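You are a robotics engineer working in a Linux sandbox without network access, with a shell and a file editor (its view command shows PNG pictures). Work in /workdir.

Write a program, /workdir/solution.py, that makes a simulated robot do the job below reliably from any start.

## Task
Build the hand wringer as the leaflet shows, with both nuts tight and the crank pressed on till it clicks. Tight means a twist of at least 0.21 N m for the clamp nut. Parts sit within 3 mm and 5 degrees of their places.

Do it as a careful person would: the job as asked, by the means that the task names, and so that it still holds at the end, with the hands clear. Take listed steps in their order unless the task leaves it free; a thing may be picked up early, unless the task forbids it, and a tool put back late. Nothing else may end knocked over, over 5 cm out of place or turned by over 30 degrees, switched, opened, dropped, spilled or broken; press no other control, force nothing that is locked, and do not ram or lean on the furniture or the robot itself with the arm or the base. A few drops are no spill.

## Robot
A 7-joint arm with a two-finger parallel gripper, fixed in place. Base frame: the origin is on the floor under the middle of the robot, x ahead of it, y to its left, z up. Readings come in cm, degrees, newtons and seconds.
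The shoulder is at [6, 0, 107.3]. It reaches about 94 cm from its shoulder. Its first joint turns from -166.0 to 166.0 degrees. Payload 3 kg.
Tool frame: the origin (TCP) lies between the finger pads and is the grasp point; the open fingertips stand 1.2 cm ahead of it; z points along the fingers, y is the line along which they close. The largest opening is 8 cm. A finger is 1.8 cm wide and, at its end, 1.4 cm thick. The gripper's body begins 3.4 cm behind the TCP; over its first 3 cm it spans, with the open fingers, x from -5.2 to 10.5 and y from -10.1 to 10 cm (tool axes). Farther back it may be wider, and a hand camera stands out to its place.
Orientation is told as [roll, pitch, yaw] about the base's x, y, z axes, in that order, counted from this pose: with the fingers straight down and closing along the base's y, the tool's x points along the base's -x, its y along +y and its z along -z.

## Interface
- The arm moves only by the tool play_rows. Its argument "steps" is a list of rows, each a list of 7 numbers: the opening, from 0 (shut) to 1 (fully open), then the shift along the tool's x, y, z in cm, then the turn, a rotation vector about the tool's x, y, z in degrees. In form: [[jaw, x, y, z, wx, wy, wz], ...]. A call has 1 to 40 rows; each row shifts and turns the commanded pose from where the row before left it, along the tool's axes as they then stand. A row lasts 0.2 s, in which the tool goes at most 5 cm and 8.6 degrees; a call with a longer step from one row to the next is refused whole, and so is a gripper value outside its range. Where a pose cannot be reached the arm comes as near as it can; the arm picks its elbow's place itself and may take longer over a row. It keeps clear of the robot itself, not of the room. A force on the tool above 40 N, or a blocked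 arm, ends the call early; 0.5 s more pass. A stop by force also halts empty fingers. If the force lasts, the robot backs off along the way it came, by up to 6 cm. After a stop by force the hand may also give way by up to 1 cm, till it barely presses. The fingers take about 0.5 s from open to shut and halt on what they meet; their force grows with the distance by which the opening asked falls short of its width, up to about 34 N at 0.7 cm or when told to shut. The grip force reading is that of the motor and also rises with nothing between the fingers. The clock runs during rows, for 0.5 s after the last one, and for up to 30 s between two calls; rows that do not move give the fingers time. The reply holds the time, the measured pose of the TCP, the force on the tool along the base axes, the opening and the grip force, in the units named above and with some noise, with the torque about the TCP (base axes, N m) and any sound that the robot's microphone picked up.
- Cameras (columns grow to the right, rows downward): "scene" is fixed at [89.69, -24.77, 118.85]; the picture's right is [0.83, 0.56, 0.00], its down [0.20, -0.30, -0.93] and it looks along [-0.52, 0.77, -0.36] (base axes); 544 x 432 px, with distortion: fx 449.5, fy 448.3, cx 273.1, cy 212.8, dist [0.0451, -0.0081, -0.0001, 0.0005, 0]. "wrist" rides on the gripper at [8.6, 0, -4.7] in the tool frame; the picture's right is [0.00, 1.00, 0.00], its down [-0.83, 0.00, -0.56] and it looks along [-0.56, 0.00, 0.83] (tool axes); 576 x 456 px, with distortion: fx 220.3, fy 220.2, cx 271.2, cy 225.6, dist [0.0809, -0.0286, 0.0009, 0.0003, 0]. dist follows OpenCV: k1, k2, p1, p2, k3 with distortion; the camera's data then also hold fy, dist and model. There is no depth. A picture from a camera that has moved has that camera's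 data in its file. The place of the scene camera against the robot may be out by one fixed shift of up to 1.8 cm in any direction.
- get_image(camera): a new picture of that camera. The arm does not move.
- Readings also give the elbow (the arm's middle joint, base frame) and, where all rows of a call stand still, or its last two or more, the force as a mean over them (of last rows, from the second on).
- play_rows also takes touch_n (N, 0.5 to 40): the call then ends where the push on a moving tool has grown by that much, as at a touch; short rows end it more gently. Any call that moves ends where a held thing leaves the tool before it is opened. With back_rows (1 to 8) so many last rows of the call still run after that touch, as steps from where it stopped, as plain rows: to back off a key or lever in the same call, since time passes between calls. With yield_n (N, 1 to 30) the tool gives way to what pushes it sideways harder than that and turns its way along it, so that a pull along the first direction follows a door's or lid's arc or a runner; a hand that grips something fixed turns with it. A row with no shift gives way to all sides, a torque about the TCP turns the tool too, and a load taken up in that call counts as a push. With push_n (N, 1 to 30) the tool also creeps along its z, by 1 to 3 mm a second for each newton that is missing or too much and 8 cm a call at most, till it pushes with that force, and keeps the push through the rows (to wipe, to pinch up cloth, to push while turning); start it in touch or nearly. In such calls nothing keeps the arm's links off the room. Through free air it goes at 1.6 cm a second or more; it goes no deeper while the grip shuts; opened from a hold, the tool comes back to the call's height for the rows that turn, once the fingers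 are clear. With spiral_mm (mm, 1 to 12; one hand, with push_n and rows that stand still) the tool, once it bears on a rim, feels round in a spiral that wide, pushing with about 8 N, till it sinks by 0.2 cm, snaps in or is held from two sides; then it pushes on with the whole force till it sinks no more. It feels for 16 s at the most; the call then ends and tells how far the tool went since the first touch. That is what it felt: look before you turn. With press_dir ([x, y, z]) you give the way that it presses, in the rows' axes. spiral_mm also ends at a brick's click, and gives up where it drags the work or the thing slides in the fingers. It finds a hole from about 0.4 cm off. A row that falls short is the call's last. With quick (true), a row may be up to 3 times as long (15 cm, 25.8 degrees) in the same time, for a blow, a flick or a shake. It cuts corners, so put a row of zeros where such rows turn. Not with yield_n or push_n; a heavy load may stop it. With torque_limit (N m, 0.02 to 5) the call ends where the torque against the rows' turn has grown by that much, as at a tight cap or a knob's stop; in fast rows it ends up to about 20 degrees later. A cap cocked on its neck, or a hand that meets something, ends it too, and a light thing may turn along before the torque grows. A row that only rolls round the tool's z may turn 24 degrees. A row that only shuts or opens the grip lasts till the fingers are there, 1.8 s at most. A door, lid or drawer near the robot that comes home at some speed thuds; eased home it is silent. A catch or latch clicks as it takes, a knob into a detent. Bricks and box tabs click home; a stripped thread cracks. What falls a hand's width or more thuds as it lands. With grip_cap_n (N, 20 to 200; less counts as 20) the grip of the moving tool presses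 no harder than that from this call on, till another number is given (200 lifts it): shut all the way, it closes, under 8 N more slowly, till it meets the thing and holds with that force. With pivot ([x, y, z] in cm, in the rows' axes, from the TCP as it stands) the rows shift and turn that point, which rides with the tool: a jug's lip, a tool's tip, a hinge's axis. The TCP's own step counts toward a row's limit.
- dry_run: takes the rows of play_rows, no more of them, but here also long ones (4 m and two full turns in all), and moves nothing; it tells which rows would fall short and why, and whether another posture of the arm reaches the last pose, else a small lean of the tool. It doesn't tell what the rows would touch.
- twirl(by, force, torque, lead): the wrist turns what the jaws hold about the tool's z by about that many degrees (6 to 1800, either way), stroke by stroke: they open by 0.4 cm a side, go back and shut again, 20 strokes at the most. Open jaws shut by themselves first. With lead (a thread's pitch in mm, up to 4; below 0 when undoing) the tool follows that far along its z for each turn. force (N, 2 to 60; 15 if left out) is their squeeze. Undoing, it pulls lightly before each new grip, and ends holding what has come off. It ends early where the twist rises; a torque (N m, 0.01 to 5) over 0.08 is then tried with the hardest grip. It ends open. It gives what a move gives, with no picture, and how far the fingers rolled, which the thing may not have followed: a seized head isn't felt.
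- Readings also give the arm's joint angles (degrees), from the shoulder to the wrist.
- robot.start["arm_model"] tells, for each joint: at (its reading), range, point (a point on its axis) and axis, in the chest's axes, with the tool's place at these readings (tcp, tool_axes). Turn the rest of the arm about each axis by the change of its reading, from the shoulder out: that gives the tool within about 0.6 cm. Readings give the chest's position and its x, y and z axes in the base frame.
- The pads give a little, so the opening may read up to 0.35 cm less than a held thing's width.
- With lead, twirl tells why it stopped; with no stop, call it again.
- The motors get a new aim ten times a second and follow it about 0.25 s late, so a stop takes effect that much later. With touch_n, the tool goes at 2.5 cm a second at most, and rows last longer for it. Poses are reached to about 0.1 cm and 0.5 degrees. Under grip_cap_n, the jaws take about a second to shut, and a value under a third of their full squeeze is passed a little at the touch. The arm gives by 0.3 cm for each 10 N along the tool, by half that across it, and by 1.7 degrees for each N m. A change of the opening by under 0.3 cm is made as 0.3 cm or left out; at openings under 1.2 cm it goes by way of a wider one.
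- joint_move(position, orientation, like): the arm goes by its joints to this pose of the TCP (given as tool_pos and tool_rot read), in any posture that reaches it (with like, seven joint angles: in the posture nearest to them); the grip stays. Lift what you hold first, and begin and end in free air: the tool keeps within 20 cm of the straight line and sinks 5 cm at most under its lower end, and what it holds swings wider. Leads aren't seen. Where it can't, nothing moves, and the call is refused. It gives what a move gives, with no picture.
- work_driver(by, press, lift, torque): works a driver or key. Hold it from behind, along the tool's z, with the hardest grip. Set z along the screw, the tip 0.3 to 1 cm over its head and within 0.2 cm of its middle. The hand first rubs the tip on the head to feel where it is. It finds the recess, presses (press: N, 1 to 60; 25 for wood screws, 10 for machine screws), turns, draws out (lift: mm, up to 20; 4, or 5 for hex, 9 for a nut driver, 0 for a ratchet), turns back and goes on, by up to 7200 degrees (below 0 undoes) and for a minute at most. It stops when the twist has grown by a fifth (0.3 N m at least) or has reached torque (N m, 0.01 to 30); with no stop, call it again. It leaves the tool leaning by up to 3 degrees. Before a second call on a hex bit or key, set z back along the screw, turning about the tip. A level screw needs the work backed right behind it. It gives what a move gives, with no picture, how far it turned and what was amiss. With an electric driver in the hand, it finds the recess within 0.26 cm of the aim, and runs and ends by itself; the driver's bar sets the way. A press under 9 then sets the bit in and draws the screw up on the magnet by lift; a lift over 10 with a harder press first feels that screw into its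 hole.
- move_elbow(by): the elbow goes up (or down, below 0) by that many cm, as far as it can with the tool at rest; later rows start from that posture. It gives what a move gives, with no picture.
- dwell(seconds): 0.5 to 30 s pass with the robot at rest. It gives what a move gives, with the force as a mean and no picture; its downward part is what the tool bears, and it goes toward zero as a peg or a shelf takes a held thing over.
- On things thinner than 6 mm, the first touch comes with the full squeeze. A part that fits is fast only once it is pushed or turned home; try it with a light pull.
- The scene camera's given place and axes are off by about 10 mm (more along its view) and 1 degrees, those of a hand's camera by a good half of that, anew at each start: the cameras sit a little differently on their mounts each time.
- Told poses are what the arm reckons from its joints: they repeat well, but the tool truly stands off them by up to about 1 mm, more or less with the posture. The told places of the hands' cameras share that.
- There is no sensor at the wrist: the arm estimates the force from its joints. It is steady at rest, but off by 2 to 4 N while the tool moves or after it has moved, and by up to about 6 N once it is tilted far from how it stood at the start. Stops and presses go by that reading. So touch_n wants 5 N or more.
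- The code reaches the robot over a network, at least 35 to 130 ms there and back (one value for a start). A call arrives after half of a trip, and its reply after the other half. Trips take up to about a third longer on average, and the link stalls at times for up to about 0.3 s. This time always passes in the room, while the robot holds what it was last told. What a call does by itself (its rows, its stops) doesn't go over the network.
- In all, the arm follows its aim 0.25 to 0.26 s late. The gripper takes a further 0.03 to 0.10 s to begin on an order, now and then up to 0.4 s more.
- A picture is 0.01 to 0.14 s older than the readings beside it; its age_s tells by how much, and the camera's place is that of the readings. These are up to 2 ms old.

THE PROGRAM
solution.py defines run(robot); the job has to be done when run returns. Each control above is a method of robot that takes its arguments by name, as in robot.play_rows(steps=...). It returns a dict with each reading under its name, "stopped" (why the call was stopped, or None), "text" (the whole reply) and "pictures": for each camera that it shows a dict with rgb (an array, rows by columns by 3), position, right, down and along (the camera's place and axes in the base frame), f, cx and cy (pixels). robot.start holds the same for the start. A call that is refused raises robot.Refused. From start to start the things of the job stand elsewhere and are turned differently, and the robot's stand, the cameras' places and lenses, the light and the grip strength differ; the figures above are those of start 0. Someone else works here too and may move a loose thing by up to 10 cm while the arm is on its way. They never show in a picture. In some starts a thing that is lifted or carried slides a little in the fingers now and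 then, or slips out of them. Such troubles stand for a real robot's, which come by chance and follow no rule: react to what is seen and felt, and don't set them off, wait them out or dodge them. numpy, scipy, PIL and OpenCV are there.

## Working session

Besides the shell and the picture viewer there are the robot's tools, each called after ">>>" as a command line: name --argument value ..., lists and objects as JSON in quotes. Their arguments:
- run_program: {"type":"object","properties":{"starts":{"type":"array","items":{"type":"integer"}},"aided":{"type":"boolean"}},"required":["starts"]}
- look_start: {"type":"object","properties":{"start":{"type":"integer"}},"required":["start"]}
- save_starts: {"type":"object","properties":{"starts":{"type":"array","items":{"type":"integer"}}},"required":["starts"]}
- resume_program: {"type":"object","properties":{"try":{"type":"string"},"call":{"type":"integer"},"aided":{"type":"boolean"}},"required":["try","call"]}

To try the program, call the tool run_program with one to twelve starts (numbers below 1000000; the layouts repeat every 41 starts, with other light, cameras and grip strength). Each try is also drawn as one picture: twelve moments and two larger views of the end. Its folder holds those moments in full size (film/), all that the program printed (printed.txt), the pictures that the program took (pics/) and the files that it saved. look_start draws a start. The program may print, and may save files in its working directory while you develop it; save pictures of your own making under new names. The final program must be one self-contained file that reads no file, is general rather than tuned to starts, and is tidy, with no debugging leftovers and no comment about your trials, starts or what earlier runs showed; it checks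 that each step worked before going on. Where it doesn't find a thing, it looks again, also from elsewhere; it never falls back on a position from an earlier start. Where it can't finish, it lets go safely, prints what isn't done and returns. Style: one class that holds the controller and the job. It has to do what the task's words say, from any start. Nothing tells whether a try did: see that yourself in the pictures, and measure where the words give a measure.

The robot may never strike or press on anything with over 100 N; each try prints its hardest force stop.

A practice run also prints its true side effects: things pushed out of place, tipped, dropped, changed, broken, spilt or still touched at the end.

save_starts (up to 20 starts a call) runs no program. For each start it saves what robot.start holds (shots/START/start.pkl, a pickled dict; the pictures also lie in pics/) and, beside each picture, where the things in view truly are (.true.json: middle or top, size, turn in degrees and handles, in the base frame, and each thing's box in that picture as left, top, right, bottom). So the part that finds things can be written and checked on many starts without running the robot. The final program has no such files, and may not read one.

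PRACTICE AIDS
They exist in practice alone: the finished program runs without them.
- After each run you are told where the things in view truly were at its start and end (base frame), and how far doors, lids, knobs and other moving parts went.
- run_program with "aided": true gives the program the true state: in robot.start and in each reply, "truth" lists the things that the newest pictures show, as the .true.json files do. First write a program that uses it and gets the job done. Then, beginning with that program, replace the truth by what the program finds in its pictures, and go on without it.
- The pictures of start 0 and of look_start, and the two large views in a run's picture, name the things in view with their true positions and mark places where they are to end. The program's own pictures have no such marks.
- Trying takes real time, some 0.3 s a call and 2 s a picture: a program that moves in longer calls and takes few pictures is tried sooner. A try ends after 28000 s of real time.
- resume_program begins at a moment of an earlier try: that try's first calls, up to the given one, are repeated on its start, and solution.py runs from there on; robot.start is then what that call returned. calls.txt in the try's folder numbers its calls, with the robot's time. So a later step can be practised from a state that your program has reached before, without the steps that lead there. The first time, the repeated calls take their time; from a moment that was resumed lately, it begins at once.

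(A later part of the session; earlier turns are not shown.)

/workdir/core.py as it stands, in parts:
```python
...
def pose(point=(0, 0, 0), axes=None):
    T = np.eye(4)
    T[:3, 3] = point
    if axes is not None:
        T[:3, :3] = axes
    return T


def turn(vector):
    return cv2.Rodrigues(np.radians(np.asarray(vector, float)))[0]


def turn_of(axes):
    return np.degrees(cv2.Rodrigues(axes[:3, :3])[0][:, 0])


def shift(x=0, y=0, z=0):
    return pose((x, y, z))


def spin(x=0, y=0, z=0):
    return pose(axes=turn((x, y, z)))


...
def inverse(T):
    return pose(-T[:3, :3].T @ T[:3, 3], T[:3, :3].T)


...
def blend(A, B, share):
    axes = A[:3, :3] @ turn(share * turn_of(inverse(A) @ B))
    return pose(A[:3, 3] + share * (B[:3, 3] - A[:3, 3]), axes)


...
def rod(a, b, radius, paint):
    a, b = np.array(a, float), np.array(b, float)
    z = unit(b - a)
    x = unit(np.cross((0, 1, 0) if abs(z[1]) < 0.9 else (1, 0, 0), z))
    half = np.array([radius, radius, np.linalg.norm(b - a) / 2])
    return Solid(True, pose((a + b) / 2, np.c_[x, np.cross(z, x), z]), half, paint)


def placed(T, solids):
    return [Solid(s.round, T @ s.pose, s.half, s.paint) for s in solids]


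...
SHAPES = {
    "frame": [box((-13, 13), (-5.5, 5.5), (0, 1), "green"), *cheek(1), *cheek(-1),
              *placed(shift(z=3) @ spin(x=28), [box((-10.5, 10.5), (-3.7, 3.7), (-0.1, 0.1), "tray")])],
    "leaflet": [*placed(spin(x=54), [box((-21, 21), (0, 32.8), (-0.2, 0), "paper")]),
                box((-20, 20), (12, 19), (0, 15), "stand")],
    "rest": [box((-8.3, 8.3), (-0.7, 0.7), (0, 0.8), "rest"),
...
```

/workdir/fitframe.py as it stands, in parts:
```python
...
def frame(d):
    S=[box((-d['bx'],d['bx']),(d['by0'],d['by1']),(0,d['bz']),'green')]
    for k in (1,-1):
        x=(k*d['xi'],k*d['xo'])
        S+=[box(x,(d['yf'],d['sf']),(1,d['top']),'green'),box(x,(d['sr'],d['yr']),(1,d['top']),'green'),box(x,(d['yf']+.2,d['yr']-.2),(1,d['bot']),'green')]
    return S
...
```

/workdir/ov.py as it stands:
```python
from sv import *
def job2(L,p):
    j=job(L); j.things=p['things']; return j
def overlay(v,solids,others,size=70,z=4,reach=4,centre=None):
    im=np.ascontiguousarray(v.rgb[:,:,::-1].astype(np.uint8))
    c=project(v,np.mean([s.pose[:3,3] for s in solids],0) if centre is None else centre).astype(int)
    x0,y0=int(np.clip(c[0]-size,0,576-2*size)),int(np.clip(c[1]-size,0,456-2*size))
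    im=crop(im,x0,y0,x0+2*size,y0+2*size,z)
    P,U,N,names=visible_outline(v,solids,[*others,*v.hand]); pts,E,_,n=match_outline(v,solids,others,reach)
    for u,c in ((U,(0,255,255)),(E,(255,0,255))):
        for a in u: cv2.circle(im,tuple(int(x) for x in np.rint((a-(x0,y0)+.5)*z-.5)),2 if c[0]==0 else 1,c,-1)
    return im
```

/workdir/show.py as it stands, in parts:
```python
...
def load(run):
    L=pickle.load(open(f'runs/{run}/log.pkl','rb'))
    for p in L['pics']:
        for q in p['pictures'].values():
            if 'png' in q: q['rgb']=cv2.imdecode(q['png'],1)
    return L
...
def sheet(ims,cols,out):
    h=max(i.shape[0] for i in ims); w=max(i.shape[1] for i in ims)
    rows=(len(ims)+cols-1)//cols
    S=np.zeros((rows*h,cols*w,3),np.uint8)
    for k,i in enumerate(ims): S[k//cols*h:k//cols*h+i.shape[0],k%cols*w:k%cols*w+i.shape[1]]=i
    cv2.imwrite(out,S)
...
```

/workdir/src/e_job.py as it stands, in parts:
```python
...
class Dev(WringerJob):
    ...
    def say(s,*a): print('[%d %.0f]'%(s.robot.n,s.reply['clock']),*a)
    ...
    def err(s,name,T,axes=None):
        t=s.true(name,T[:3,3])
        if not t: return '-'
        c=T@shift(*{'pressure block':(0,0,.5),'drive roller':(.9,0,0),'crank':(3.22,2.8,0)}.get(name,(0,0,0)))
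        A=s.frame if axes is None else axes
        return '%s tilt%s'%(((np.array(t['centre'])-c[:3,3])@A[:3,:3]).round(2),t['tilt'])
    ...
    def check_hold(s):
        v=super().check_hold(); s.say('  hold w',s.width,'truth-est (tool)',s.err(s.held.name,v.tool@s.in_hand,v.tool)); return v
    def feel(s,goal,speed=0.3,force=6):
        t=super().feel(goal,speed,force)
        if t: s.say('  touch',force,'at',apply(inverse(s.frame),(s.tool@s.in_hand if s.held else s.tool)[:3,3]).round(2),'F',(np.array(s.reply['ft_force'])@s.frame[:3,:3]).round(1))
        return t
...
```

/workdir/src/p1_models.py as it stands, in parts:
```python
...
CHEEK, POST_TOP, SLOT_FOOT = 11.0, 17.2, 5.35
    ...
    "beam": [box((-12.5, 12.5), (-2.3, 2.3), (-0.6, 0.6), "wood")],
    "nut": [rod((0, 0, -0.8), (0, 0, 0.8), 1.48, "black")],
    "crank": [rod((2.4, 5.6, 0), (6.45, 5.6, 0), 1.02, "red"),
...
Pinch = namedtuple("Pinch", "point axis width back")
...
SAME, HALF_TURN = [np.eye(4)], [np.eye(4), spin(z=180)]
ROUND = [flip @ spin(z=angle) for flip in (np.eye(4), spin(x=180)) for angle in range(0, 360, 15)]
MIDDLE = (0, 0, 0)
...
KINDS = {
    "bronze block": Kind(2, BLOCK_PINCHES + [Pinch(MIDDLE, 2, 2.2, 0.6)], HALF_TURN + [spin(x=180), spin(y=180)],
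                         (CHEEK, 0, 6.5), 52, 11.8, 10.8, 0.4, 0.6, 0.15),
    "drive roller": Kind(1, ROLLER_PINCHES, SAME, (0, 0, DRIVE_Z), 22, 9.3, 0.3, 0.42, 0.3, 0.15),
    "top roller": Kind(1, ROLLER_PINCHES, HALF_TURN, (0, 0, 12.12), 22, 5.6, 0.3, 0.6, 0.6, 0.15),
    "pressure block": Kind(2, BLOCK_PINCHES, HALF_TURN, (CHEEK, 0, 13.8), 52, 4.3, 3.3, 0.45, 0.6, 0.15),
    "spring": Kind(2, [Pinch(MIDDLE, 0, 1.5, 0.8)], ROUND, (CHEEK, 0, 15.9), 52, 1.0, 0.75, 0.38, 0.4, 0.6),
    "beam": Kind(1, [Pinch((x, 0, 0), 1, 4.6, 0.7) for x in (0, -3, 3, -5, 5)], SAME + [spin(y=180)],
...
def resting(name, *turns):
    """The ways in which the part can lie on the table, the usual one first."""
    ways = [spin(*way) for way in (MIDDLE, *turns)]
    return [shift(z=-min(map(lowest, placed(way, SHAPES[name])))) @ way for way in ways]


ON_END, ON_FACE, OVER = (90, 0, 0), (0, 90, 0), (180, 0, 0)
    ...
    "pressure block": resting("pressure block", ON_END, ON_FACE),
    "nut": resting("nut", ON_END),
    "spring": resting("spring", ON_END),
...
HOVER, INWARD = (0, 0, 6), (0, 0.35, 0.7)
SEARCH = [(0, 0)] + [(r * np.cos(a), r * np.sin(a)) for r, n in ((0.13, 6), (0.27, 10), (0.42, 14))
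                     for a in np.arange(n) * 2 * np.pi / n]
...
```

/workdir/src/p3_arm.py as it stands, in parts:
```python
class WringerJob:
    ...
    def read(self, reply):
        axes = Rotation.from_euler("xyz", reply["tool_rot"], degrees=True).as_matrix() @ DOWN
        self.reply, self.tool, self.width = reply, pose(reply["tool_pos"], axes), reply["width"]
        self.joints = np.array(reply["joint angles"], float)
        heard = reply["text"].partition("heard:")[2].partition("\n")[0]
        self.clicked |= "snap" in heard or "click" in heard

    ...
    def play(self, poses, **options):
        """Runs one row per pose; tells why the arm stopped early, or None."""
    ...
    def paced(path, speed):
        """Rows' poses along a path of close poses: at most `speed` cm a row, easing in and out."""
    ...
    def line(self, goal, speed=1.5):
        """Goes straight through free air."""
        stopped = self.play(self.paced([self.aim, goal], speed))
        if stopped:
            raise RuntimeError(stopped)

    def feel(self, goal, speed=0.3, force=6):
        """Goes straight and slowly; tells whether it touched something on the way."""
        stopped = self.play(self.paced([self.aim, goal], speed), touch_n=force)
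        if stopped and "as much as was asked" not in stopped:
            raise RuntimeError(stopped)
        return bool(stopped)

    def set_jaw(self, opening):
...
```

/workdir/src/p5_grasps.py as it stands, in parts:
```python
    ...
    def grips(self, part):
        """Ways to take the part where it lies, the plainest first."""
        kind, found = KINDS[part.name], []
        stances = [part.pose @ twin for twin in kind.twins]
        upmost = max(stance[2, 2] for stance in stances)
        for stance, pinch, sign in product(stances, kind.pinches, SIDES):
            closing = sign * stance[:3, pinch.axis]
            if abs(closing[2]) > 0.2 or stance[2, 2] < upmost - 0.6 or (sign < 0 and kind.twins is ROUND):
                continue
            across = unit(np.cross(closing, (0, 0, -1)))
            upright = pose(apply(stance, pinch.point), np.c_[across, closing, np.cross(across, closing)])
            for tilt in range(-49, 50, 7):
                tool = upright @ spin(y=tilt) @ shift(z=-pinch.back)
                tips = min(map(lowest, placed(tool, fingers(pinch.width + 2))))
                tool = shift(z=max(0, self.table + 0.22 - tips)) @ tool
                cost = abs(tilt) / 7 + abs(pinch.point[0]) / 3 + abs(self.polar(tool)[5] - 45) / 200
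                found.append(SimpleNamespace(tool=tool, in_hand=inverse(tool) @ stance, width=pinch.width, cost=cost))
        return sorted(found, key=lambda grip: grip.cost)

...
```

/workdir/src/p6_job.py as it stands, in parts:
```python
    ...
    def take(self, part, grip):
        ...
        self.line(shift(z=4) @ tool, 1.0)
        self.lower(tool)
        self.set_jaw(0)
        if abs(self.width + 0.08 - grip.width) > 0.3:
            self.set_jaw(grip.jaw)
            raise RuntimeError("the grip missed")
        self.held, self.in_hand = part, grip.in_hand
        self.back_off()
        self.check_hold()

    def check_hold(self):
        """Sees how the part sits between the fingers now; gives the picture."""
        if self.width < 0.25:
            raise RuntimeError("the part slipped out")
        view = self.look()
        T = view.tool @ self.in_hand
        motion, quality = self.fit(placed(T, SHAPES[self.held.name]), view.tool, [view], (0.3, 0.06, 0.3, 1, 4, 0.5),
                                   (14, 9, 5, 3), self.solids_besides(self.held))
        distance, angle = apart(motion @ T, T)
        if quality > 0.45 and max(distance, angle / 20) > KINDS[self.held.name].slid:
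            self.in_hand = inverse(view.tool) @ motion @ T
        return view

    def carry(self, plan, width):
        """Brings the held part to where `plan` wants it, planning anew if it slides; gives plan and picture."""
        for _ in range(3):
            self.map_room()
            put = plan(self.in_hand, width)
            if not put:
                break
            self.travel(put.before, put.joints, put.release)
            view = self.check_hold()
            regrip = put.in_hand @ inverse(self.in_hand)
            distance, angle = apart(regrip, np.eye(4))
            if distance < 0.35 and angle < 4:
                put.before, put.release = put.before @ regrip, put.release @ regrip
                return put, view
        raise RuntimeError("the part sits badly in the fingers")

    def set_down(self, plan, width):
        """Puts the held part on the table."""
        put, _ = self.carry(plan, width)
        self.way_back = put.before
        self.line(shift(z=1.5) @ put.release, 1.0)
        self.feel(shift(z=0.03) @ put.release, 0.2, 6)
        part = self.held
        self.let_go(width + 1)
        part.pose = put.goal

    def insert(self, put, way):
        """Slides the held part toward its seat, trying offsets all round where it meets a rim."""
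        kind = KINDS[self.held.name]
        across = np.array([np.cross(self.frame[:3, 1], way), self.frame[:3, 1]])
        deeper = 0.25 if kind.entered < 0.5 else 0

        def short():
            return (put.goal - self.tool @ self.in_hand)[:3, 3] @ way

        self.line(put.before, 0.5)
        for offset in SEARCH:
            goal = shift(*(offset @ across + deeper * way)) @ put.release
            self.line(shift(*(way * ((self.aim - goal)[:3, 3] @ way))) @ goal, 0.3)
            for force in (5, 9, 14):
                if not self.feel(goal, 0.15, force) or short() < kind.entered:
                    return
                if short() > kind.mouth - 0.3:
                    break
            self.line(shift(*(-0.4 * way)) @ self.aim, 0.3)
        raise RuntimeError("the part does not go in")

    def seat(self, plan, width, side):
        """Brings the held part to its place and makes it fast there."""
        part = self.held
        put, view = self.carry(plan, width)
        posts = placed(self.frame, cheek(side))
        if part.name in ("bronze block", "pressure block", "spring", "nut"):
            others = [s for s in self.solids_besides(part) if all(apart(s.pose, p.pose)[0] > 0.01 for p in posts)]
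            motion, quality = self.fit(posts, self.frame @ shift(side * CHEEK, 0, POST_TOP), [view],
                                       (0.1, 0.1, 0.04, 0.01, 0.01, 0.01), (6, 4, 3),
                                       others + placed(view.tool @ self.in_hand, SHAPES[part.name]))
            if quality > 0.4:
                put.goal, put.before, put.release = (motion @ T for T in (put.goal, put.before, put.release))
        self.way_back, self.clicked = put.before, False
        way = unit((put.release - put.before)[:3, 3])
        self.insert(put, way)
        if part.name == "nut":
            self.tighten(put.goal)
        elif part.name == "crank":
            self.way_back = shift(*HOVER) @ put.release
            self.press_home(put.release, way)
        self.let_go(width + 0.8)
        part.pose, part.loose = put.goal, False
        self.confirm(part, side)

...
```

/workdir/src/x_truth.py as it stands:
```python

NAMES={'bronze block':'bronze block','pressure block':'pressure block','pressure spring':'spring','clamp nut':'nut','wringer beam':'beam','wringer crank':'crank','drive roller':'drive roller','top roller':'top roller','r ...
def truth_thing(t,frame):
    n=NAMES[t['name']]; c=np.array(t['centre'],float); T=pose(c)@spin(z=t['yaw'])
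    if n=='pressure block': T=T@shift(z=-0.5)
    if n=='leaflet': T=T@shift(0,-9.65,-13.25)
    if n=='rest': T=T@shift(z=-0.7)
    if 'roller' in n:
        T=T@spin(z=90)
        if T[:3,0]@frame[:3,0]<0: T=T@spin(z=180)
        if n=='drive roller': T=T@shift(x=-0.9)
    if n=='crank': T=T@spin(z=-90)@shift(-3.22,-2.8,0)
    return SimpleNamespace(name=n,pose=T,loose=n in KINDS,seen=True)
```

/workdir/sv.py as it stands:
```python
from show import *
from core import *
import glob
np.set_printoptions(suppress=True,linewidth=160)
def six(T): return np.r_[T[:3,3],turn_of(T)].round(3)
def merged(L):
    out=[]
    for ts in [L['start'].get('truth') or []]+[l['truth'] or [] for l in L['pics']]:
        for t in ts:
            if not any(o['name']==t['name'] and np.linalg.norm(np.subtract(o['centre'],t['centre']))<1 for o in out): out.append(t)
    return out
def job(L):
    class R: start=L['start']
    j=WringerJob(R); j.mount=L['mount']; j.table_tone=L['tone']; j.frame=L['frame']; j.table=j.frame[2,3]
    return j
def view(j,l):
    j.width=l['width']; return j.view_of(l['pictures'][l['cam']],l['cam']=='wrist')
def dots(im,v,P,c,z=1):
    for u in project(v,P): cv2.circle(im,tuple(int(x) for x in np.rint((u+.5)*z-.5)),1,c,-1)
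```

View /tmp/a.png

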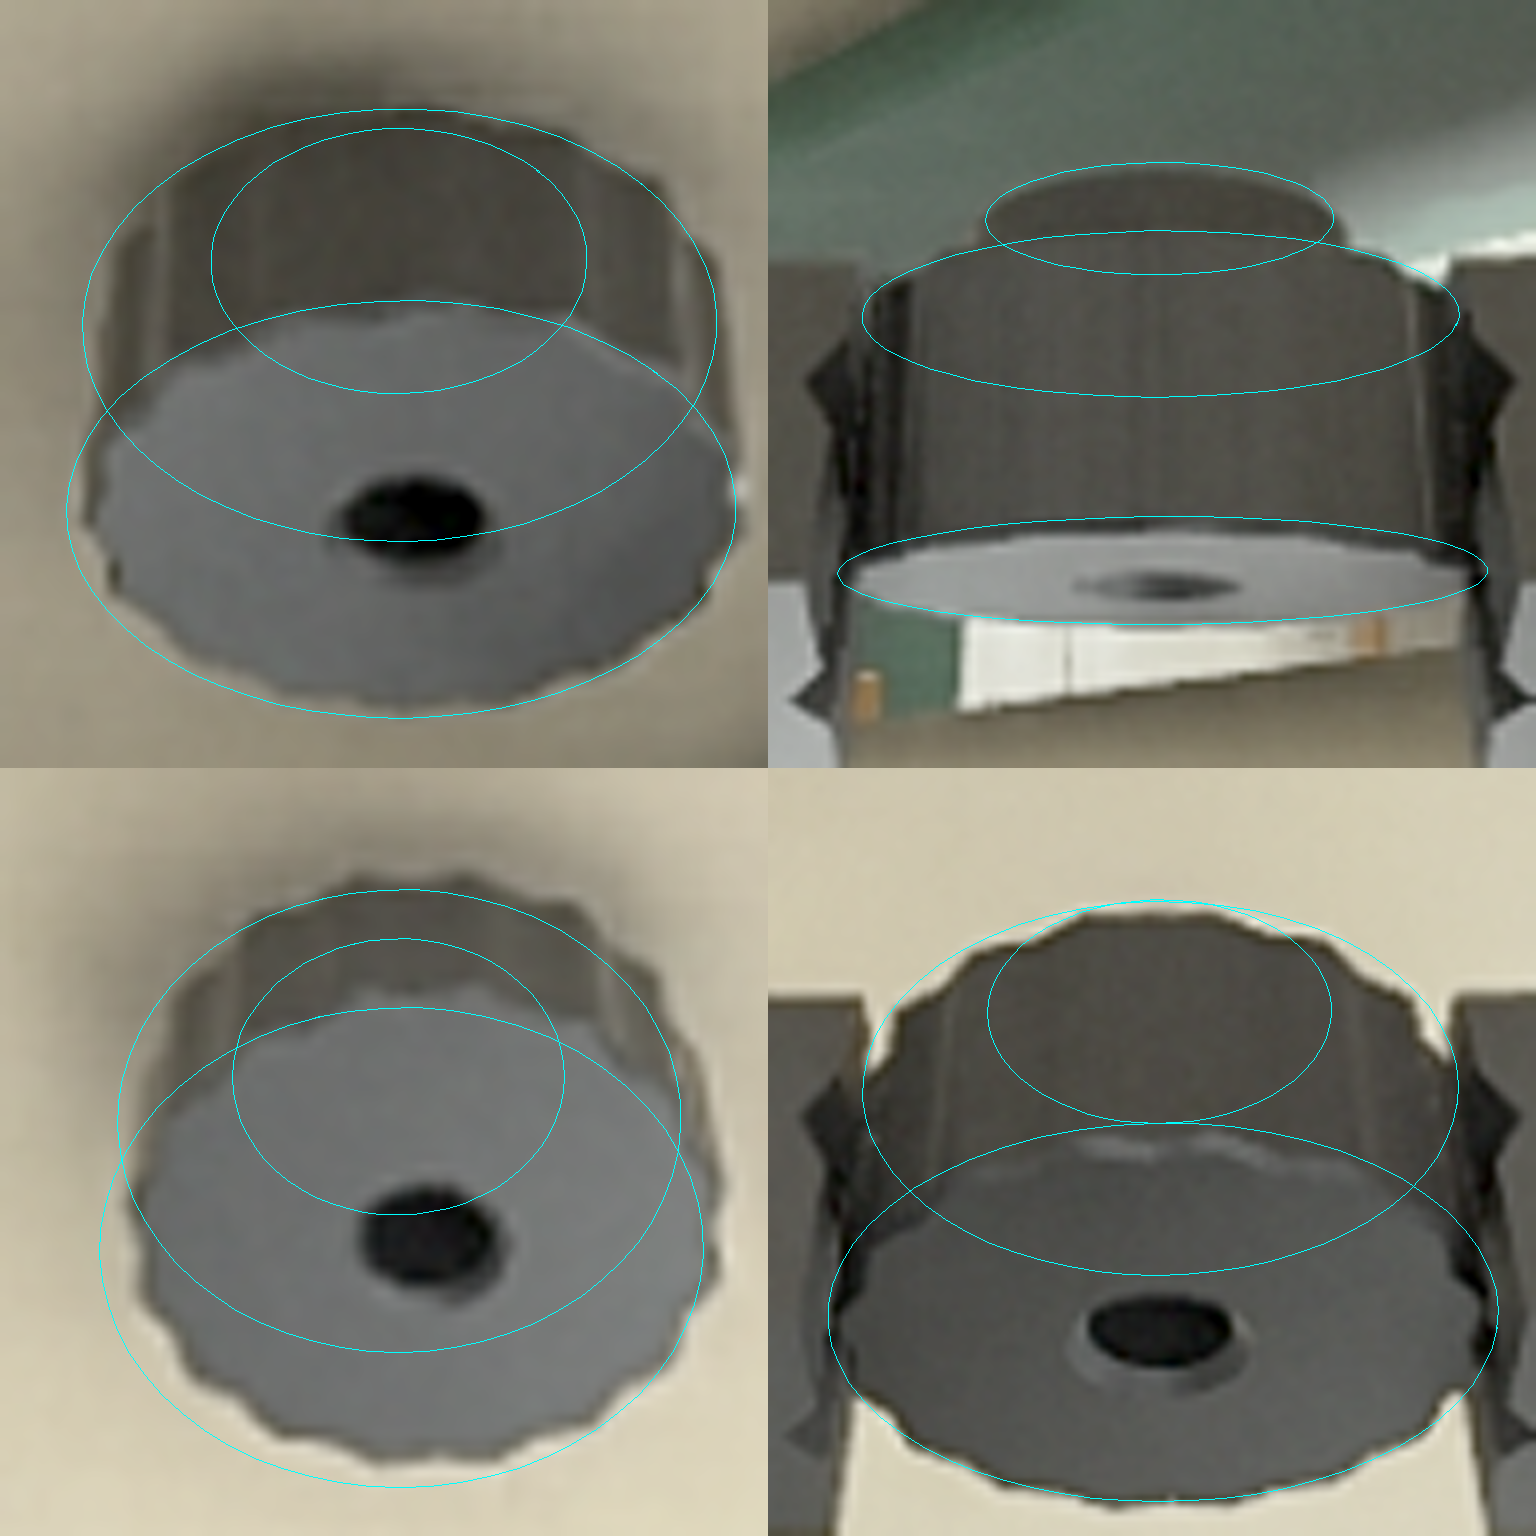

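```bash
cd /workdir && python3 - <<'E'
p='src/p1_models.py'; s=open(p).read()
s=s.replace('''[rod((0, 0, -0.8), (0, 0, 0.8), 1.48, "black")]''','''[rod((0, 0, -0.3), (0, 0, 0.8), 1.44, "black"), rod((0, 0, -0.8), (0, 0, -0.3), 0.9, "black")]''')
s=s.replace('''ROUND = [flip @ spin(z=angle) for flip in (np.eye(4), spin(x=180)) for angle in range(0, 360, 15)]''','''ROUND = [spin(z=angle) for angle in range(0, 360, 15)]''')
s=s.replace('''[Pinch(MIDDLE, 0, 1.5, 0.8)], ROUND, (CHEEK''','''[Pinch(MIDDLE, 0, 1.5, 0.8)], ROUND + [spin(x=180) @ way for way in ROUND],
                   (CHEEK''')
s=s.replace('''resting("nut", ON_END)''','''resting("nut", ON_END, OVER)''')
s=s.replace('''for r, n in ((0.13, 6), (0.27, 10), (0.42, 14))''','''for r, n in ((0.2, 6), (0.42, 10))''')
open(p,'w').write(s)
p='src/p5_grasps.py'; s=open(p).read()
s=s.replace("(sign < 0 and kind.twins is ROUND)","(sign < 0 and pinch.axis == 0 and len(stances) > 9)")
open(p,'w').write(s)
p='src/p3_arm.py'; s=open(p).read()
s=s.replace('''        stopped = self.play(self.paced([self.aim, goal], speed), touch_n=force)
        if stopped and "as much as was asked" not in stopped:
            raise RuntimeError(stopped)
        return bool(stopped)
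''','''        start, way = self.aim, (goal - self.aim)[:3, 3]
        stopped = self.play(self.paced([start, goal], speed), touch_n=force)
        if stopped and "as much as was asked" not in stopped:
            raise RuntimeError(stopped)
        if stopped:
            self.aim = blend(start, goal, (self.tool - start)[:3, 3] @ way / (way @ way))
        return bool(stopped)
''')
open(p,'w').write(s)
p='src/p6_job.py'; s=open(p).read()
a=s.index('    def insert('); b=s.index('        self.way_back, self.clicked = put.before, False')
s=s[:a]+'''    def insert(self, put, way):
        """Slides the held part toward its seat. It gives way to chamfers, and tries all round on a flat rim."""
        kind = KINDS[self.held.name]
        across = np.array([np.cross(self.frame[:3, 1], way), self.frame[:3, 1]])
        deeper = 0.25 if kind.entered < 0.5 else 0

        def short():
            return (put.goal - self.tool @ self.in_hand)[:3, 3] @ way

        def bent():
            return np.r_[across @ (self.tool - self.aim)[:3, 3], way @ turn_of(self.tool @ inverse(self.aim))]

        def line_up():
            self.line(shift(*(way * ((self.aim - goal)[:3, 3] @ way))) @ goal, 0.3)

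        self.line(put.before, 0.5)
        for offset in SEARCH:
            goal = shift(*(offset @ across + deeper * way)) @ put.release
            line_up()
            slack = bent()
            for force in (6, 7, 8, 10, 12, 15):
                if not self.feel(goal, 0.15, force) or short() < kind.entered:
                    return
                push = 1.6 * (bent() - slack)
                if force > 6 and np.linalg.norm(push[:2]) < 0.04 and short() > kind.mouth - 0.3:
                    break
                goal = pose(goal[:3, 3] + push[:2] @ across, turn(push[2] * way) @ goal[:3, :3])
                line_up()
            self.line(shift(*(-0.4 - max(0, kind.mouth - short())) * way) @ self.aim, 0.3)
        raise RuntimeError("the part does not go in")

    def seat(self, plan, width, side):
        """Brings the held part to its place and makes it fast there."""
        part, put = self.held, self.carry(plan, width)
'''+s[b:]
s=s.replace('''        put, _ = self.carry(plan, width)''','''        put = self.carry(plan, width)''')
s=s.replace('''            view = self.check_hold()
            regrip''','''            self.check_hold()
            regrip''').replace("return put, view","return put").replace("; gives plan and picture.",".")
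s=s.replace('''fingers now; gives the picture."""''','''fingers now."""''').replace('''            self.in_hand = inverse(view.tool) @ motion @ T
        return view
''','''            self.in_hand = inverse(view.tool) @ motion @ T
''')
open(p,'w').write(s)
p='src/e_job.py'; s=open(p).read()
s=s.replace("v=super().check_hold(); s.say('  hold w',s.width,'truth-est (tool)',s.err(s.held.name,v.tool@s.in_hand,v.tool)); return v","super().check_hold(); s.say('  hold w',s.width,'truth-est (tool)',s.err(s.held.name,s.tool@s.in_hand,s.tool))")
s=s.replace("'F',(np.array(s.reply['ft_force'])@s.frame[:3,:3]).round(1))","'F',(np.array(s.reply['ft_force'])@s.frame[:3,:3]).round(1),'bent',((s.tool-s.aim)[:3,3]@s.frame[:3,:3]).round(2),(turn_of(s.tool@inverse(s.aim))@s.frame[:3,:3]).round(1))")
open(p,'w').write(s)
E
./mk.sh x_lib.py x_truth.py e_job.py
```

```text
(no output)
```

>>> run_program --starts '[3]' --aided true

```text
start 3: the program ran to its end; ended at 1116 s after 361 calls; force stops 0; side effects: none; picture: runs/027_start3/film.png
truly, at the start (base frame, cm): drive roller middle [49.3, 7.0, 76.7], turned 175.0 degrees; top roller middle [43.0, 8.5, 76.7], turned 175.0 degrees; bronze block middle [36.4, 30.3, 75.1], turned -159.0 degrees; pressure block middle [50.3, 26.0, 75.4], turned 16.0 degrees; pressure spring middle [72.7, 17.7, 75.2], turned -72.0 degrees; bronze block middle [41.0, -8.3, 75.1], turned -14.0 degrees; pressure block middle [58.6, -12.8, 75.4], turned 154.0 degrees; pressure spring middle [57.9, -7.4, 75.2], turned 55.0 degrees; wringer beam middle [45.8, 43.9, 74.6], turned 80.0 degrees; clamp nut middle [72.0, 6.7, 74.8], turned 95.0 degrees; clamp nut middle [70.3, 1.0, 74.8], turned 142.0 degrees; wringer crank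 middle [67.5, 32.5, 75.0], turned -32.0 degrees; roller rest middle [46.0, 8.2, 74.7], turned -95.0 degrees; wringer leaflet middle [87.3, 8.8, 87.3], turned -84.0 degrees
truly, at the end (base frame, cm): drive roller middle [60.0, 9.1, 82.4], turned 180.0 degrees; top roller middle [60.0, 10.0, 86.1], turned 0.0 degrees; bronze block middle [60.0, -1.0, 80.5], turned -90.0 degrees; pressure block middle [60.0, 21.0, 88.3], turned 90.0 degrees; pressure spring middle [59.9, 21.0, 89.9], turned 89.0 degrees; pressure block middle [60.0, -1.0, 88.3], turned 90.0 degrees; pressure spring middle [59.9, -0.9, 89.9], turned -66.0 degrees; wringer beam middle [61.1, 10.1, 91.9], turned -90.0 degrees; clamp nut middle [62.1, 21.0, 93.3], turned -160.0 degrees; clamp nut middle [62.1, -1.0, 93.3], turned 146.0 degrees; wringer crank middle [60.0, -5.7, 79.6], turned 4.0 degrees; wringer leaflet middle [87.3, 8.8, 87.3], turned -84.0 degrees; roller rest middle [46.0, 8.2, 74.7], turned -95.0 degrees
crank: the part sits badly in the fingers
The wringer is built.
```

```bash
cd /workdir && cut -c1-200 runs/027_start3/log.txt | grep -v "fit settle\|painted" | awk '/STEP nut/{f=1} f||/touch|STEP|seated/' | sed 's/ p \[.*\] F/ F/'
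```

```text
[13 20] STEP bronze block call 13
[25 78]   touch 6 at [11.    0.03 18.14] F [ 0.4 -2.2 -1.1] bent [0.   0.03 0.  ] [0.1 0.1 0.1]
[32 91]   seated truth-seat [-0.01 -0.05 -0.03] tilt0
[32 91] STEP bronze block call 32
[44 117]   touch 6 at [-11.05   0.01  18.21] F [ 0.2 -0.3  0.1] bent [-0.05  0.01 -0.  ] [ 0.  -0.1 -0.3]
[51 129]   seated truth-seat [-0.01 -0.06 -0.03] tilt0
[51 129] STEP drive roller call 51
[67 174]   touch 6 at [-0.   -0.    8.31] F [ 0.8 -1.8 -3. ] bent [-0. -0.  0.] [0.  0.1 0.1]
[70 178]   seated truth-seat [-0.01 -0.05 -0.  ] tilt90
[70 178] STEP top roller call 70
[85 220]   touch 6 at [ 0.01 -0.04 12.07] F [-0.6 -1.4 -5.6] bent [ 0.01 -0.03 -0.  ] [ 0.  -0.4 -0.2]
[88 224]   seated truth-seat [-0.01 -0.05 -0.05] tilt90
[88 224] STEP pressure block call 88
[104 259]   touch 6 at [10.97 -0.03 18.02] F [ 1.1 -1.1 -1.9] bent [-0.03 -0.03 -0.  ] [ 0.  -0.3 -0.1]
[106 261]   touch 7 at [10.97 -0.02 18.03] F [ 1.  -0.8 -1.5] bent [-0.04 -0.08 -0.  ] [ 0.  -0.3 -0.1]
[109 265]   touch 6 at [10.83  0.02 18.05] F [ 0.1 -0.9 -1.1] bent [ 0.02  0.02 -0.  ] [ 0.  -0.3 -0.1]
[111 268]   touch 7 at [10.83  0.02 18.04] F [ 0.3 -4.1  3.7] bent [ 0.03 -0.04 -0.  ] [ 0.  -0.3 -0.1]
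[114 271]   touch 6 at [10.89  0.2  18.17] F [ 0.4 -0.7 -0.1] bent [-0.    0.02  0.  ] [ 0.1  0.2 -0.1]
[116 273]   touch 7 at [10.98  0.23 18.16] F [ 0.2 -1.2  0.1] bent [ 0.03  0.01 -0.  ] [0.1 0.2 0.1]
[118 276]   touch 8 at [11.04  0.29 18.15] F [ 0.6 -0.3 -0.6] bent [0.01 0.05 0.  ] [ 0.1  0.2 -0. ]
[120 278]   touch 10 at [11.16  0.4  18.15] F [ 0.7 -1.3 -0. ] bent [ 0.05  0.07 -0.  ] [0.1 0.2 0. ]
[122 280]   touch 12 at [11.27  0.48 18.15] F [ 1.4 -1.5 -0. ] bent [ 0.03  0.03 -0.  ] [0.1 0.2 0. ]
[124 283]   touch 15 at [11.29  0.49 18.15] F [ 1.9 -1.4  0.3] bent [-0.04 -0.01 -0.  ] [-0.  -0.1  0.3]
[127 287]   touch 6 at [11.11  0.21 18.16] F [ 1.7 -1.2 -0.2] bent [0.   0.04 0.  ] [ 0.1 -0.1  0.2]
[129 290]   touch 7 at [11.14  0.32 18.15] F [ 1.2 -0.3 -0.6] bent [ 0.03  0.03 -0.  ] [ 0.1 -0.1  0.2]
[131 292]   touch 8 at [11.14  0.43 18.13] F [ 1.  -1.  -0.7] bent [-0.01  0.04 -0.  ] [0.4 0.  0.2]
[133 294]   touch 10 at [11.17  0.54 18.16] F [ 1.5 -0.7 -0.1] bent [0.04 0.05 0.  ] [-0.1 -0.   0.2]
[135 297]   touch 12 at [11.17  0.67 18.14] F [ 0.2 -0.5  0.6] bent [-0.01  0.04 -0.  ] [-0.1 -0.   0.2]
[137 300]   touch 15 at [11.17  0.77 18.16] F [0.9 0.6 0.3] bent [ 0.01  0.02 -0.  ] [-0.1  0.  -0.2]
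[141 305]   touch 6 at [11.2   0.02 18.05] F [ 1.3 -0.9 -0.1] bent [-0.01  0.02 -0.  ] [-0.1  0.  -0.3]
[143 307]   touch 7 at [11.2   0.03 18.05] F [ 1.2 -0.9 -1.5] bent [ 0.02  0.01 -0.  ] [-0.1  0.  -0.2]
[149 316]   seated truth-seat [-0.01 -0.05 -0.03] tilt2
[149 316] STEP pressure block call 149
[164 349]   seated truth-seat [-0.01 -0.06 -0.03] tilt2
[164 349] STEP spring call 164
[178 388]   touch 6 at [10.97 -0.06 18.34] F [ 2.7 -1.  -0.5] bent [-0.03 -0.05 -0.  ] [-0.  -0.2  0.4]
[183 396]   seated truth-seat [-0.01 -0.05 -0.03] tilt1
[183 396] STEP spring call 183
[198 436]   seated truth-seat [-0.01 -0.16 -0.03] tilt1
[198 436] STEP beam call 198
[215 477]   seated truth-seat [-0.11  0.03 -0.03] tilt0
[215 477] STEP nut call 215
[215 477] take nut [ 9.  10.3  0.8] lean 21 w 3.0 jaw 5.0 q3 -0 plan_setting_down cpu 120
[222 523]   fit check_hold 1 [-0.06 -0.    0.1   0.21  8.86 -0.02] q0.36
[222 523]   hold w 2.86 truth-est (tool) [-0.11 -0.01  0.02] tilt0
[224 531]   fit check_hold 1 [-0.04  0.01 -0.07 -0.11 -0.44  0.01] q0.41
[224 531]   hold w 2.86 truth-est (tool) [-0.21  0.04 -0.02] tilt0
[228 539] take nut [-14.  -18.    0.8] lean 0 w 3.0 jaw 5.0 q3 0 plan_seating cpu 121
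[235 551]   fit check_hold 1 [ 0.   -0.    0.03 -0.01 -1.38 -0.  ] q0.78
[235 551]   hold w 2.9 truth-est (tool) [0.03 0.04 0.06] tilt0
[237 556]   fit check_hold 1 [-0.    0.    0.05  0.   -1.76  0.  ] q0.78
[237 556]   hold w 2.9 truth-est (tool) [-0.02  0.04  0.04] tilt0
[240 561]   touch 6 at [11.01  2.07 19.87] F [ 0.5 -1.5 -0.4] bent [ 0.   -0.03  0.  ] [ 0.3 -0.1  0. ]
  #241 twirl {'by': 360, 'force': 15, 'torque': 0.33, 'lead': 1.0} t 588.4 F [-0.1, -1.6, -0.3] M [0.22, 0.07, -0.23] w 4.54 0.1 q [-1, 12, 0, 123, 1, 45, -31] 
  #243 twirl {'by': 1080, 'force': 15, 'torque': 0.33, 'lead': 1.0} t 652.4 F [-0.3, -0.3, -1.2] M [0.01, 0.01, -0.16] w 4.52 0.1 q [10, 12, -11, 124, 3, 44,
  #245 twirl {'by': 1080, 'force': 15, 'torque': 0.33, 'lead': 1.0} t 721.2 F [-1.2, -0.6, 1.0] M [0.25, -0.13, -0.04] w 4.57 0.0 q [-8, 12, 7, 124, -2, 44, -74]
  #247 twirl {'by': 120, 'force': 15, 'torque': 0.33, 'lead': 1.0} t 733.6 F [-0.6, -0.7, 0.6] M [0.19, -0.14, -0.12] w 4.46 0.0 q [-8, 12, 7, 124, -2, 44, -71
[250 736]   seated truth-seat [-0.02 -0.05 -0.03] tilt0
[250 736] STEP nut call 250
[250 736] take nut [ 3.3 12.   0.8] lean 21 w 3.0 jaw 5.0 q3 0 plan_setting_down cpu 137
[257 764]   fit check_hold 1 [-0.03  0.    0.06 -0.   -0.06  0.  ] q0.78
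[257 764]   hold w 2.83 truth-est (tool) [-0.01  0.06  0.07] tilt0
[260 774]   fit check_hold 1 [-0.04  0.    0.07 -0.01 -0.16 -0.  ] q0.80
[260 774]   hold w 2.83 truth-est (tool) [-0.12  0.    0.05] tilt0
[264 782] take nut [-14.  -18.    0.8] lean 0 w 3.0 jaw 5.0 q3 0 plan_seating cpu 138
[271 793]   fit check_hold 1 [-0.05 -0.    0.11 -0.01 -1.34 -0.  ] q0.72
[271 793]   hold w 2.92 truth-est (tool) [-0.1   0.06  0.08] tilt0
[273 798]   fit check_hold 1 [-0.05  0.    0.11  0.02 -1.56  0.  ] q0.70
[273 798]   hold w 2.92 truth-est (tool) [-0.08 -0.04  0.04] tilt0
[276 802]   touch 6 at [-11.06   2.05  20.63] F [ 2.6 -1.6 -1.7] bent [-0.05 -0.04 -0.  ] [-0.   0.2 -0.2]
[278 804]   touch 7 at [-11.11   2.04  20.66] F [ 1.8 -1.5 -1.6] bent [-0.04 -0.06 -0.  ] [-0.   0.2 -0. ]
[280 806]   touch 8 at [-11.13   2.03  20.65] F [ 0.4 -1.  -1.5] bent [-0.02 -0.05 -0.  ] [-0.1 -0.2  0.2]
[283 810]   touch 6 at [-11.27   2.17  20.73] F [ 1.9 -0.9 -1.2] bent [-0.06  0.07 -0.  ] [ 0. -0.  0.]
[285 812]   touch 7 at [-11.27   2.17  20.73] F [ 1.  -0.4 -1.8] bent [-0.05 -0.   -0.  ] [ 0. -0.  0.]
[288 816]   touch 6 at [-11.13   2.3   20.74] F [ 1.1 -0.1 -0.8] bent [-0.02  0.03 -0.  ] [ 0. -0.  0.]
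[290 818]   touch 7 at [-11.13   2.31  20.74] F [ 1.1 -1.2 -0.6] bent [-0.02  0.02 -0.  ] [ 0. -0.  0.]
[293 822]   touch 6 at [-10.92   2.29  20.73] F [ 0.7 -1.8 -0.7] bent [-0.02  0.02  0.  ] [ 0. -0.  0.]
[295 824]   touch 7 at [-10.92   2.3   20.73] F [ 0.6 -1.8 -1.2] bent [ 0.01 -0.01 -0.  ] [ 0. -0.  0.]
[298 828]   touch 6 at [-10.91   2.05  20.62] F [ 1.8 -1.3  0.2] bent [-0.11 -0.05  0.  ] [ 0. -0.  0.]
[300 830]   touch 7 at [-10.98   2.07  20.58] F [ 1.4 -0.8 -0. ] bent [ 0.03  0.03 -0.  ] [ 0. -0.  0.]
[302 833]   touch 8 at [-10.98   1.99  19.92] F [ 1.3 -0.5  0.3] bent [ 0.02 -0.1  -0.  ] [ 0. -0.  0.]
  #303 twirl {'by': 360, 'force': 15, 'torque': 0.33, 'lead': 1.0} t 861.4 F [-0.2, -1.1, -0.5] M [0.43, -0.01, -0.1] w 4.54 0.0 q [-4, 19, 26, 115, -11, 48, -
  #305 twirl {'by': 1080, 'force': 15, 'torque': 0.33, 'lead': 1.0} t 926.2 F [-0.8, -0.5, -0.5] M [0.06, -0.01, 0.01] w 4.55 0.2 q [21, 18, -1, 116, 1, 46, 1
  #307 twirl {'by': 1080, 'force': 15, 'torque': 0.33, 'lead': 1.0} t 994.9 F [-0.5, 0.2, -0.9] M [0.18, -0.13, -0.22] w 4.6 0.0 q [6, 18, 15, 115, -6, 47, -36
  #309 twirl {'by': 120, 'force': 15, 'torque': 0.33, 'lead': 1.0} t 1007.2 F [-2.9, -1.2, -0.5] M [0.06, -0.27, -0.04] w 4.49 0.0 q [6, 18, 15, 115, -6, 47, -
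[312 1010]   seated truth-seat [-0.02 -0.06 -0.03] tilt0
[312 1010] STEP crank call 312
[312 1010] take crank [-26.8   6.9   1. ] lean 0 w 0.5 jaw 2.5 q3 0 plan_setting_down cpu 145
[321 1035]   fit check_hold 1 [-0.08 -0.04 -0.15  0.57 -0.55  0.12] q0.64
[321 1035]   hold w 0.52 truth-est (tool) [-0.04  0.14  0.1 ] tilt90
[323 1038]   fit check_hold 1 [-0.01 -0.01  0.05 -0.48  0.05  0.  ] q0.68
[323 1038]   hold w 0.52 truth-est (tool) [-0.06  0.14  0.02] tilt89
[325 1043]   touch 6 at [-26.02 -13.98   1.1 ] F [ 1.9 -0.9 -1.5] bent [-0.02  0.02 -0.  ] [ 0.1  0.1 -0. ]
[327 1046] take crank [-26. -14.   1.] lean 0 w 2.0 jaw 4.0 q3 0 plan_seating cpu 148
[334 1060]   fit check_hold 1 [-0.07 -0.    0.02 -0.56  2.02  0.13] q0.77
[334 1060]   hold w 1.94 truth-est (tool) [ 0.15 -0.01  0.07] tilt90
crank: the part sits badly in the fingers
[335 1060]   fit check_hold 1 [ 0.01 -0.   -0.01 -0.14  0.22  0.06] q0.78
[335 1060]   hold w 1.94 truth-est (tool) [ 0.15 -0.01  0.07] tilt90
[337 1062]   fit check_hold 1 [ 0.01 -0.   -0.01 -0.11  0.19  0.05] q0.78
[337 1062]   hold w 1.94 truth-est (tool) [0.11 0.05 0.04] tilt92
[341 1070] take crank [-26. -14.   1.] lean 0 w 2.0 jaw 4.0 q3 0 plan_seating cpu 149
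[348 1078]   fit check_hold 1 [-0.06 -0.   -0.03 -0.72  1.98  0.31] q0.72
[348 1078]   hold w 1.94 truth-est (tool) [ 0.07 -0.03  0.05] tilt90
[350 1087]   fit check_hold 1 [-0.08 -0.   -0.02 -0.65  1.97  0.2 ] q0.78
[350 1087]   hold w 1.94 truth-est (tool) [ 0.1  -0.01  0.06] tilt90
  #353 play_rows {'steps': 27, 'touch_n': 6} t 1095.0 F [-0.9, -5.6, -1.5] M [0.33, 0.05, 0.1] w 1.94 40.5 q [7, 31, -14, 116, 12, 35, -105] heard: snap snap
[357 1099]   seated truth-seat [ 0.21 -0.05 -0.  ] tilt90
[357 1099] STEP crank's last turn call 357
The wringer is built.
```

View /workdir/runs/027_start3/film.png

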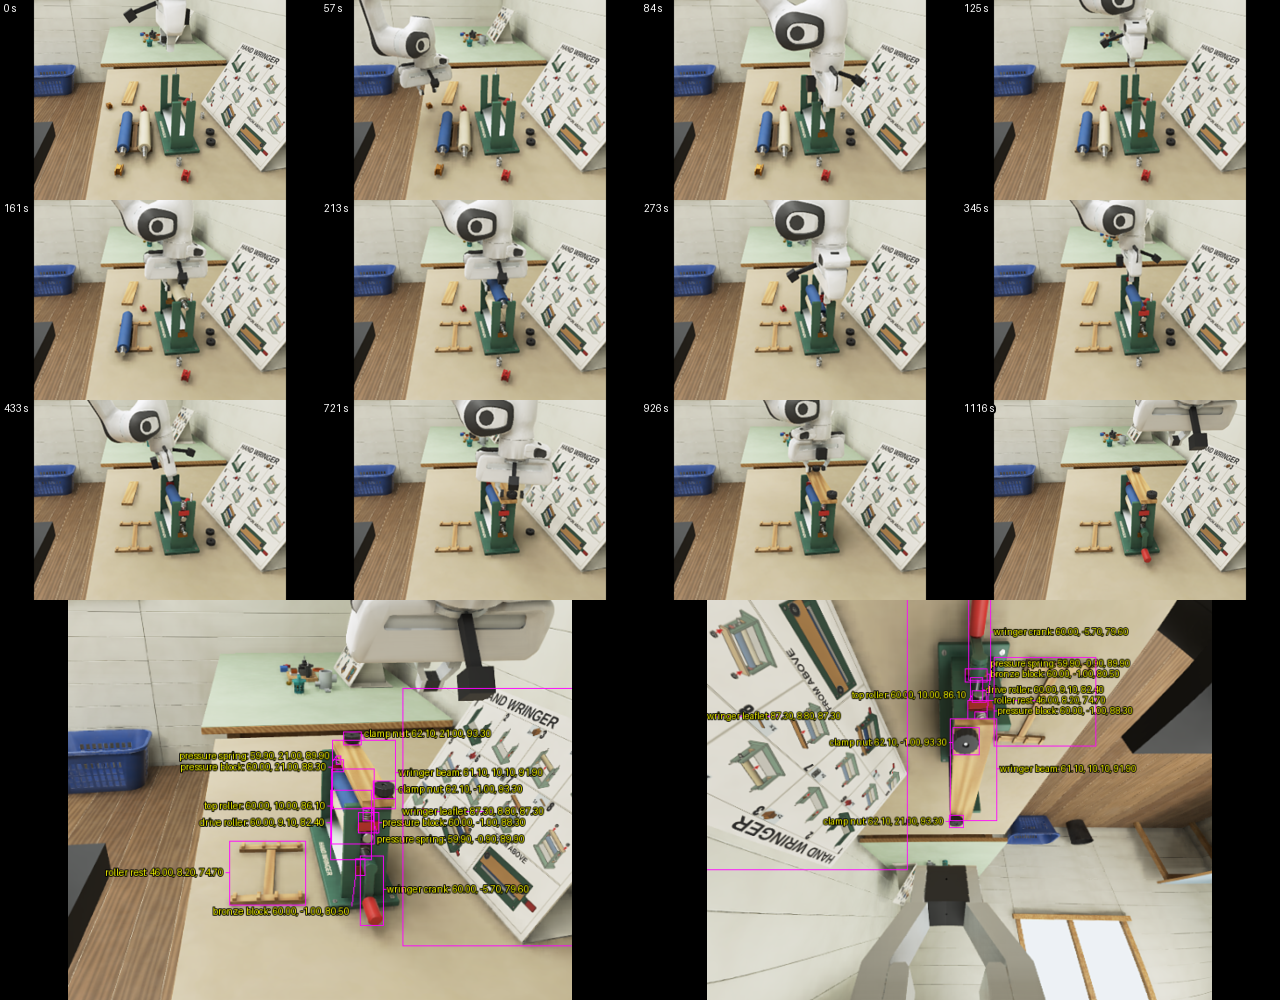

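```bash
cd /workdir && grep twirl runs/027_start3/log.txt | sed 's/ F \[.*q \[[^]]*\]//' | cut -c1-330; cat > /tmp/v.py <<'E'
import sys; sys.path.insert(0,'/workdir')
from ov import *
L=load('027_start3'); ims=[]
for i,p in enumerate(L['pics']):
    if p['n'] in (321,334,350,329):
        j=job2(L,p); v=view(j,p)
        T=v.tool@p['in_hand'] if p['held'] else [t for t in j.things if t.name=='crank'][0].pose
        ims.append(overlay(v,placed(T,SHAPES['crank']),[],128,3,6))
sheet(ims,2,'/tmp/a.png'); print('ok',len(ims))
E
python3 /tmp/v.py
```

```text
  #241 twirl {'by': 360, 'force': 15, 'torque': 0.33, 'lead': 1.0} t 588.4 p [62.1, -1.01, 94.52] [0.5, 0.1, 29.8] fingers rolled: 360.0 strokes: 4 
  #243 twirl {'by': 1080, 'force': 15, 'torque': 0.33, 'lead': 1.0} t 652.4 p [62.1, -0.96, 93.92] [0.4, -0.1, -100.5] fingers rolled: 1030.0 strokes: 7 
  #245 twirl {'by': 1080, 'force': 15, 'torque': 0.33, 'lead': 1.0} t 721.2 p [62.12, -1.0, 93.9] [0.0, 0.3, 74.3] fingers rolled: 763.0 strokes: 7 stopped: the twist at the wrist rose to the torque asked for 
  #247 twirl {'by': 120, 'force': 15, 'torque': 0.33, 'lead': 1.0} t 733.6 p [62.12, -0.98, 94.19] [0.0, 0.0, 71.6] fingers rolled: 2.0 strokes: 2 stopped: the twist at the wrist rose to the torque asked for 
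  #303 twirl {'by': 360, 'force': 15, 'torque': 0.33, 'lead': 1.0} t 861.4 p [62.15, 21.0, 94.59] [0.2, -0.1, 29.7] fingers rolled: 360.0 strokes: 4 
  #305 twirl {'by': 1080, 'force': 15, 'torque': 0.33, 'lead': 1.0} t 926.2 p [62.15, 20.96, 93.91] [0.2, 0.1, -80.2] fingers rolled: 1010.0 strokes: 7 
  #307 twirl {'by': 1080, 'force': 15, 'torque': 0.33, 'lead': 1.0} t 994.9 p [62.14, 21.03, 93.95] [0.0, 0.0, 61.1] fingers rolled: 800.0 strokes: 7 stopped: the twist at the wrist rose to the torque asked for 
  #309 twirl {'by': 120, 'force': 15, 'torque': 0.33, 'lead': 1.0} t 1007.2 p [62.13, 21.02, 94.15] [0.0, 0.0, 59.9] fingers rolled: 2.0 strokes: 2 stopped: the twist at the wrist rose to the torque asked for 
ok 4
```

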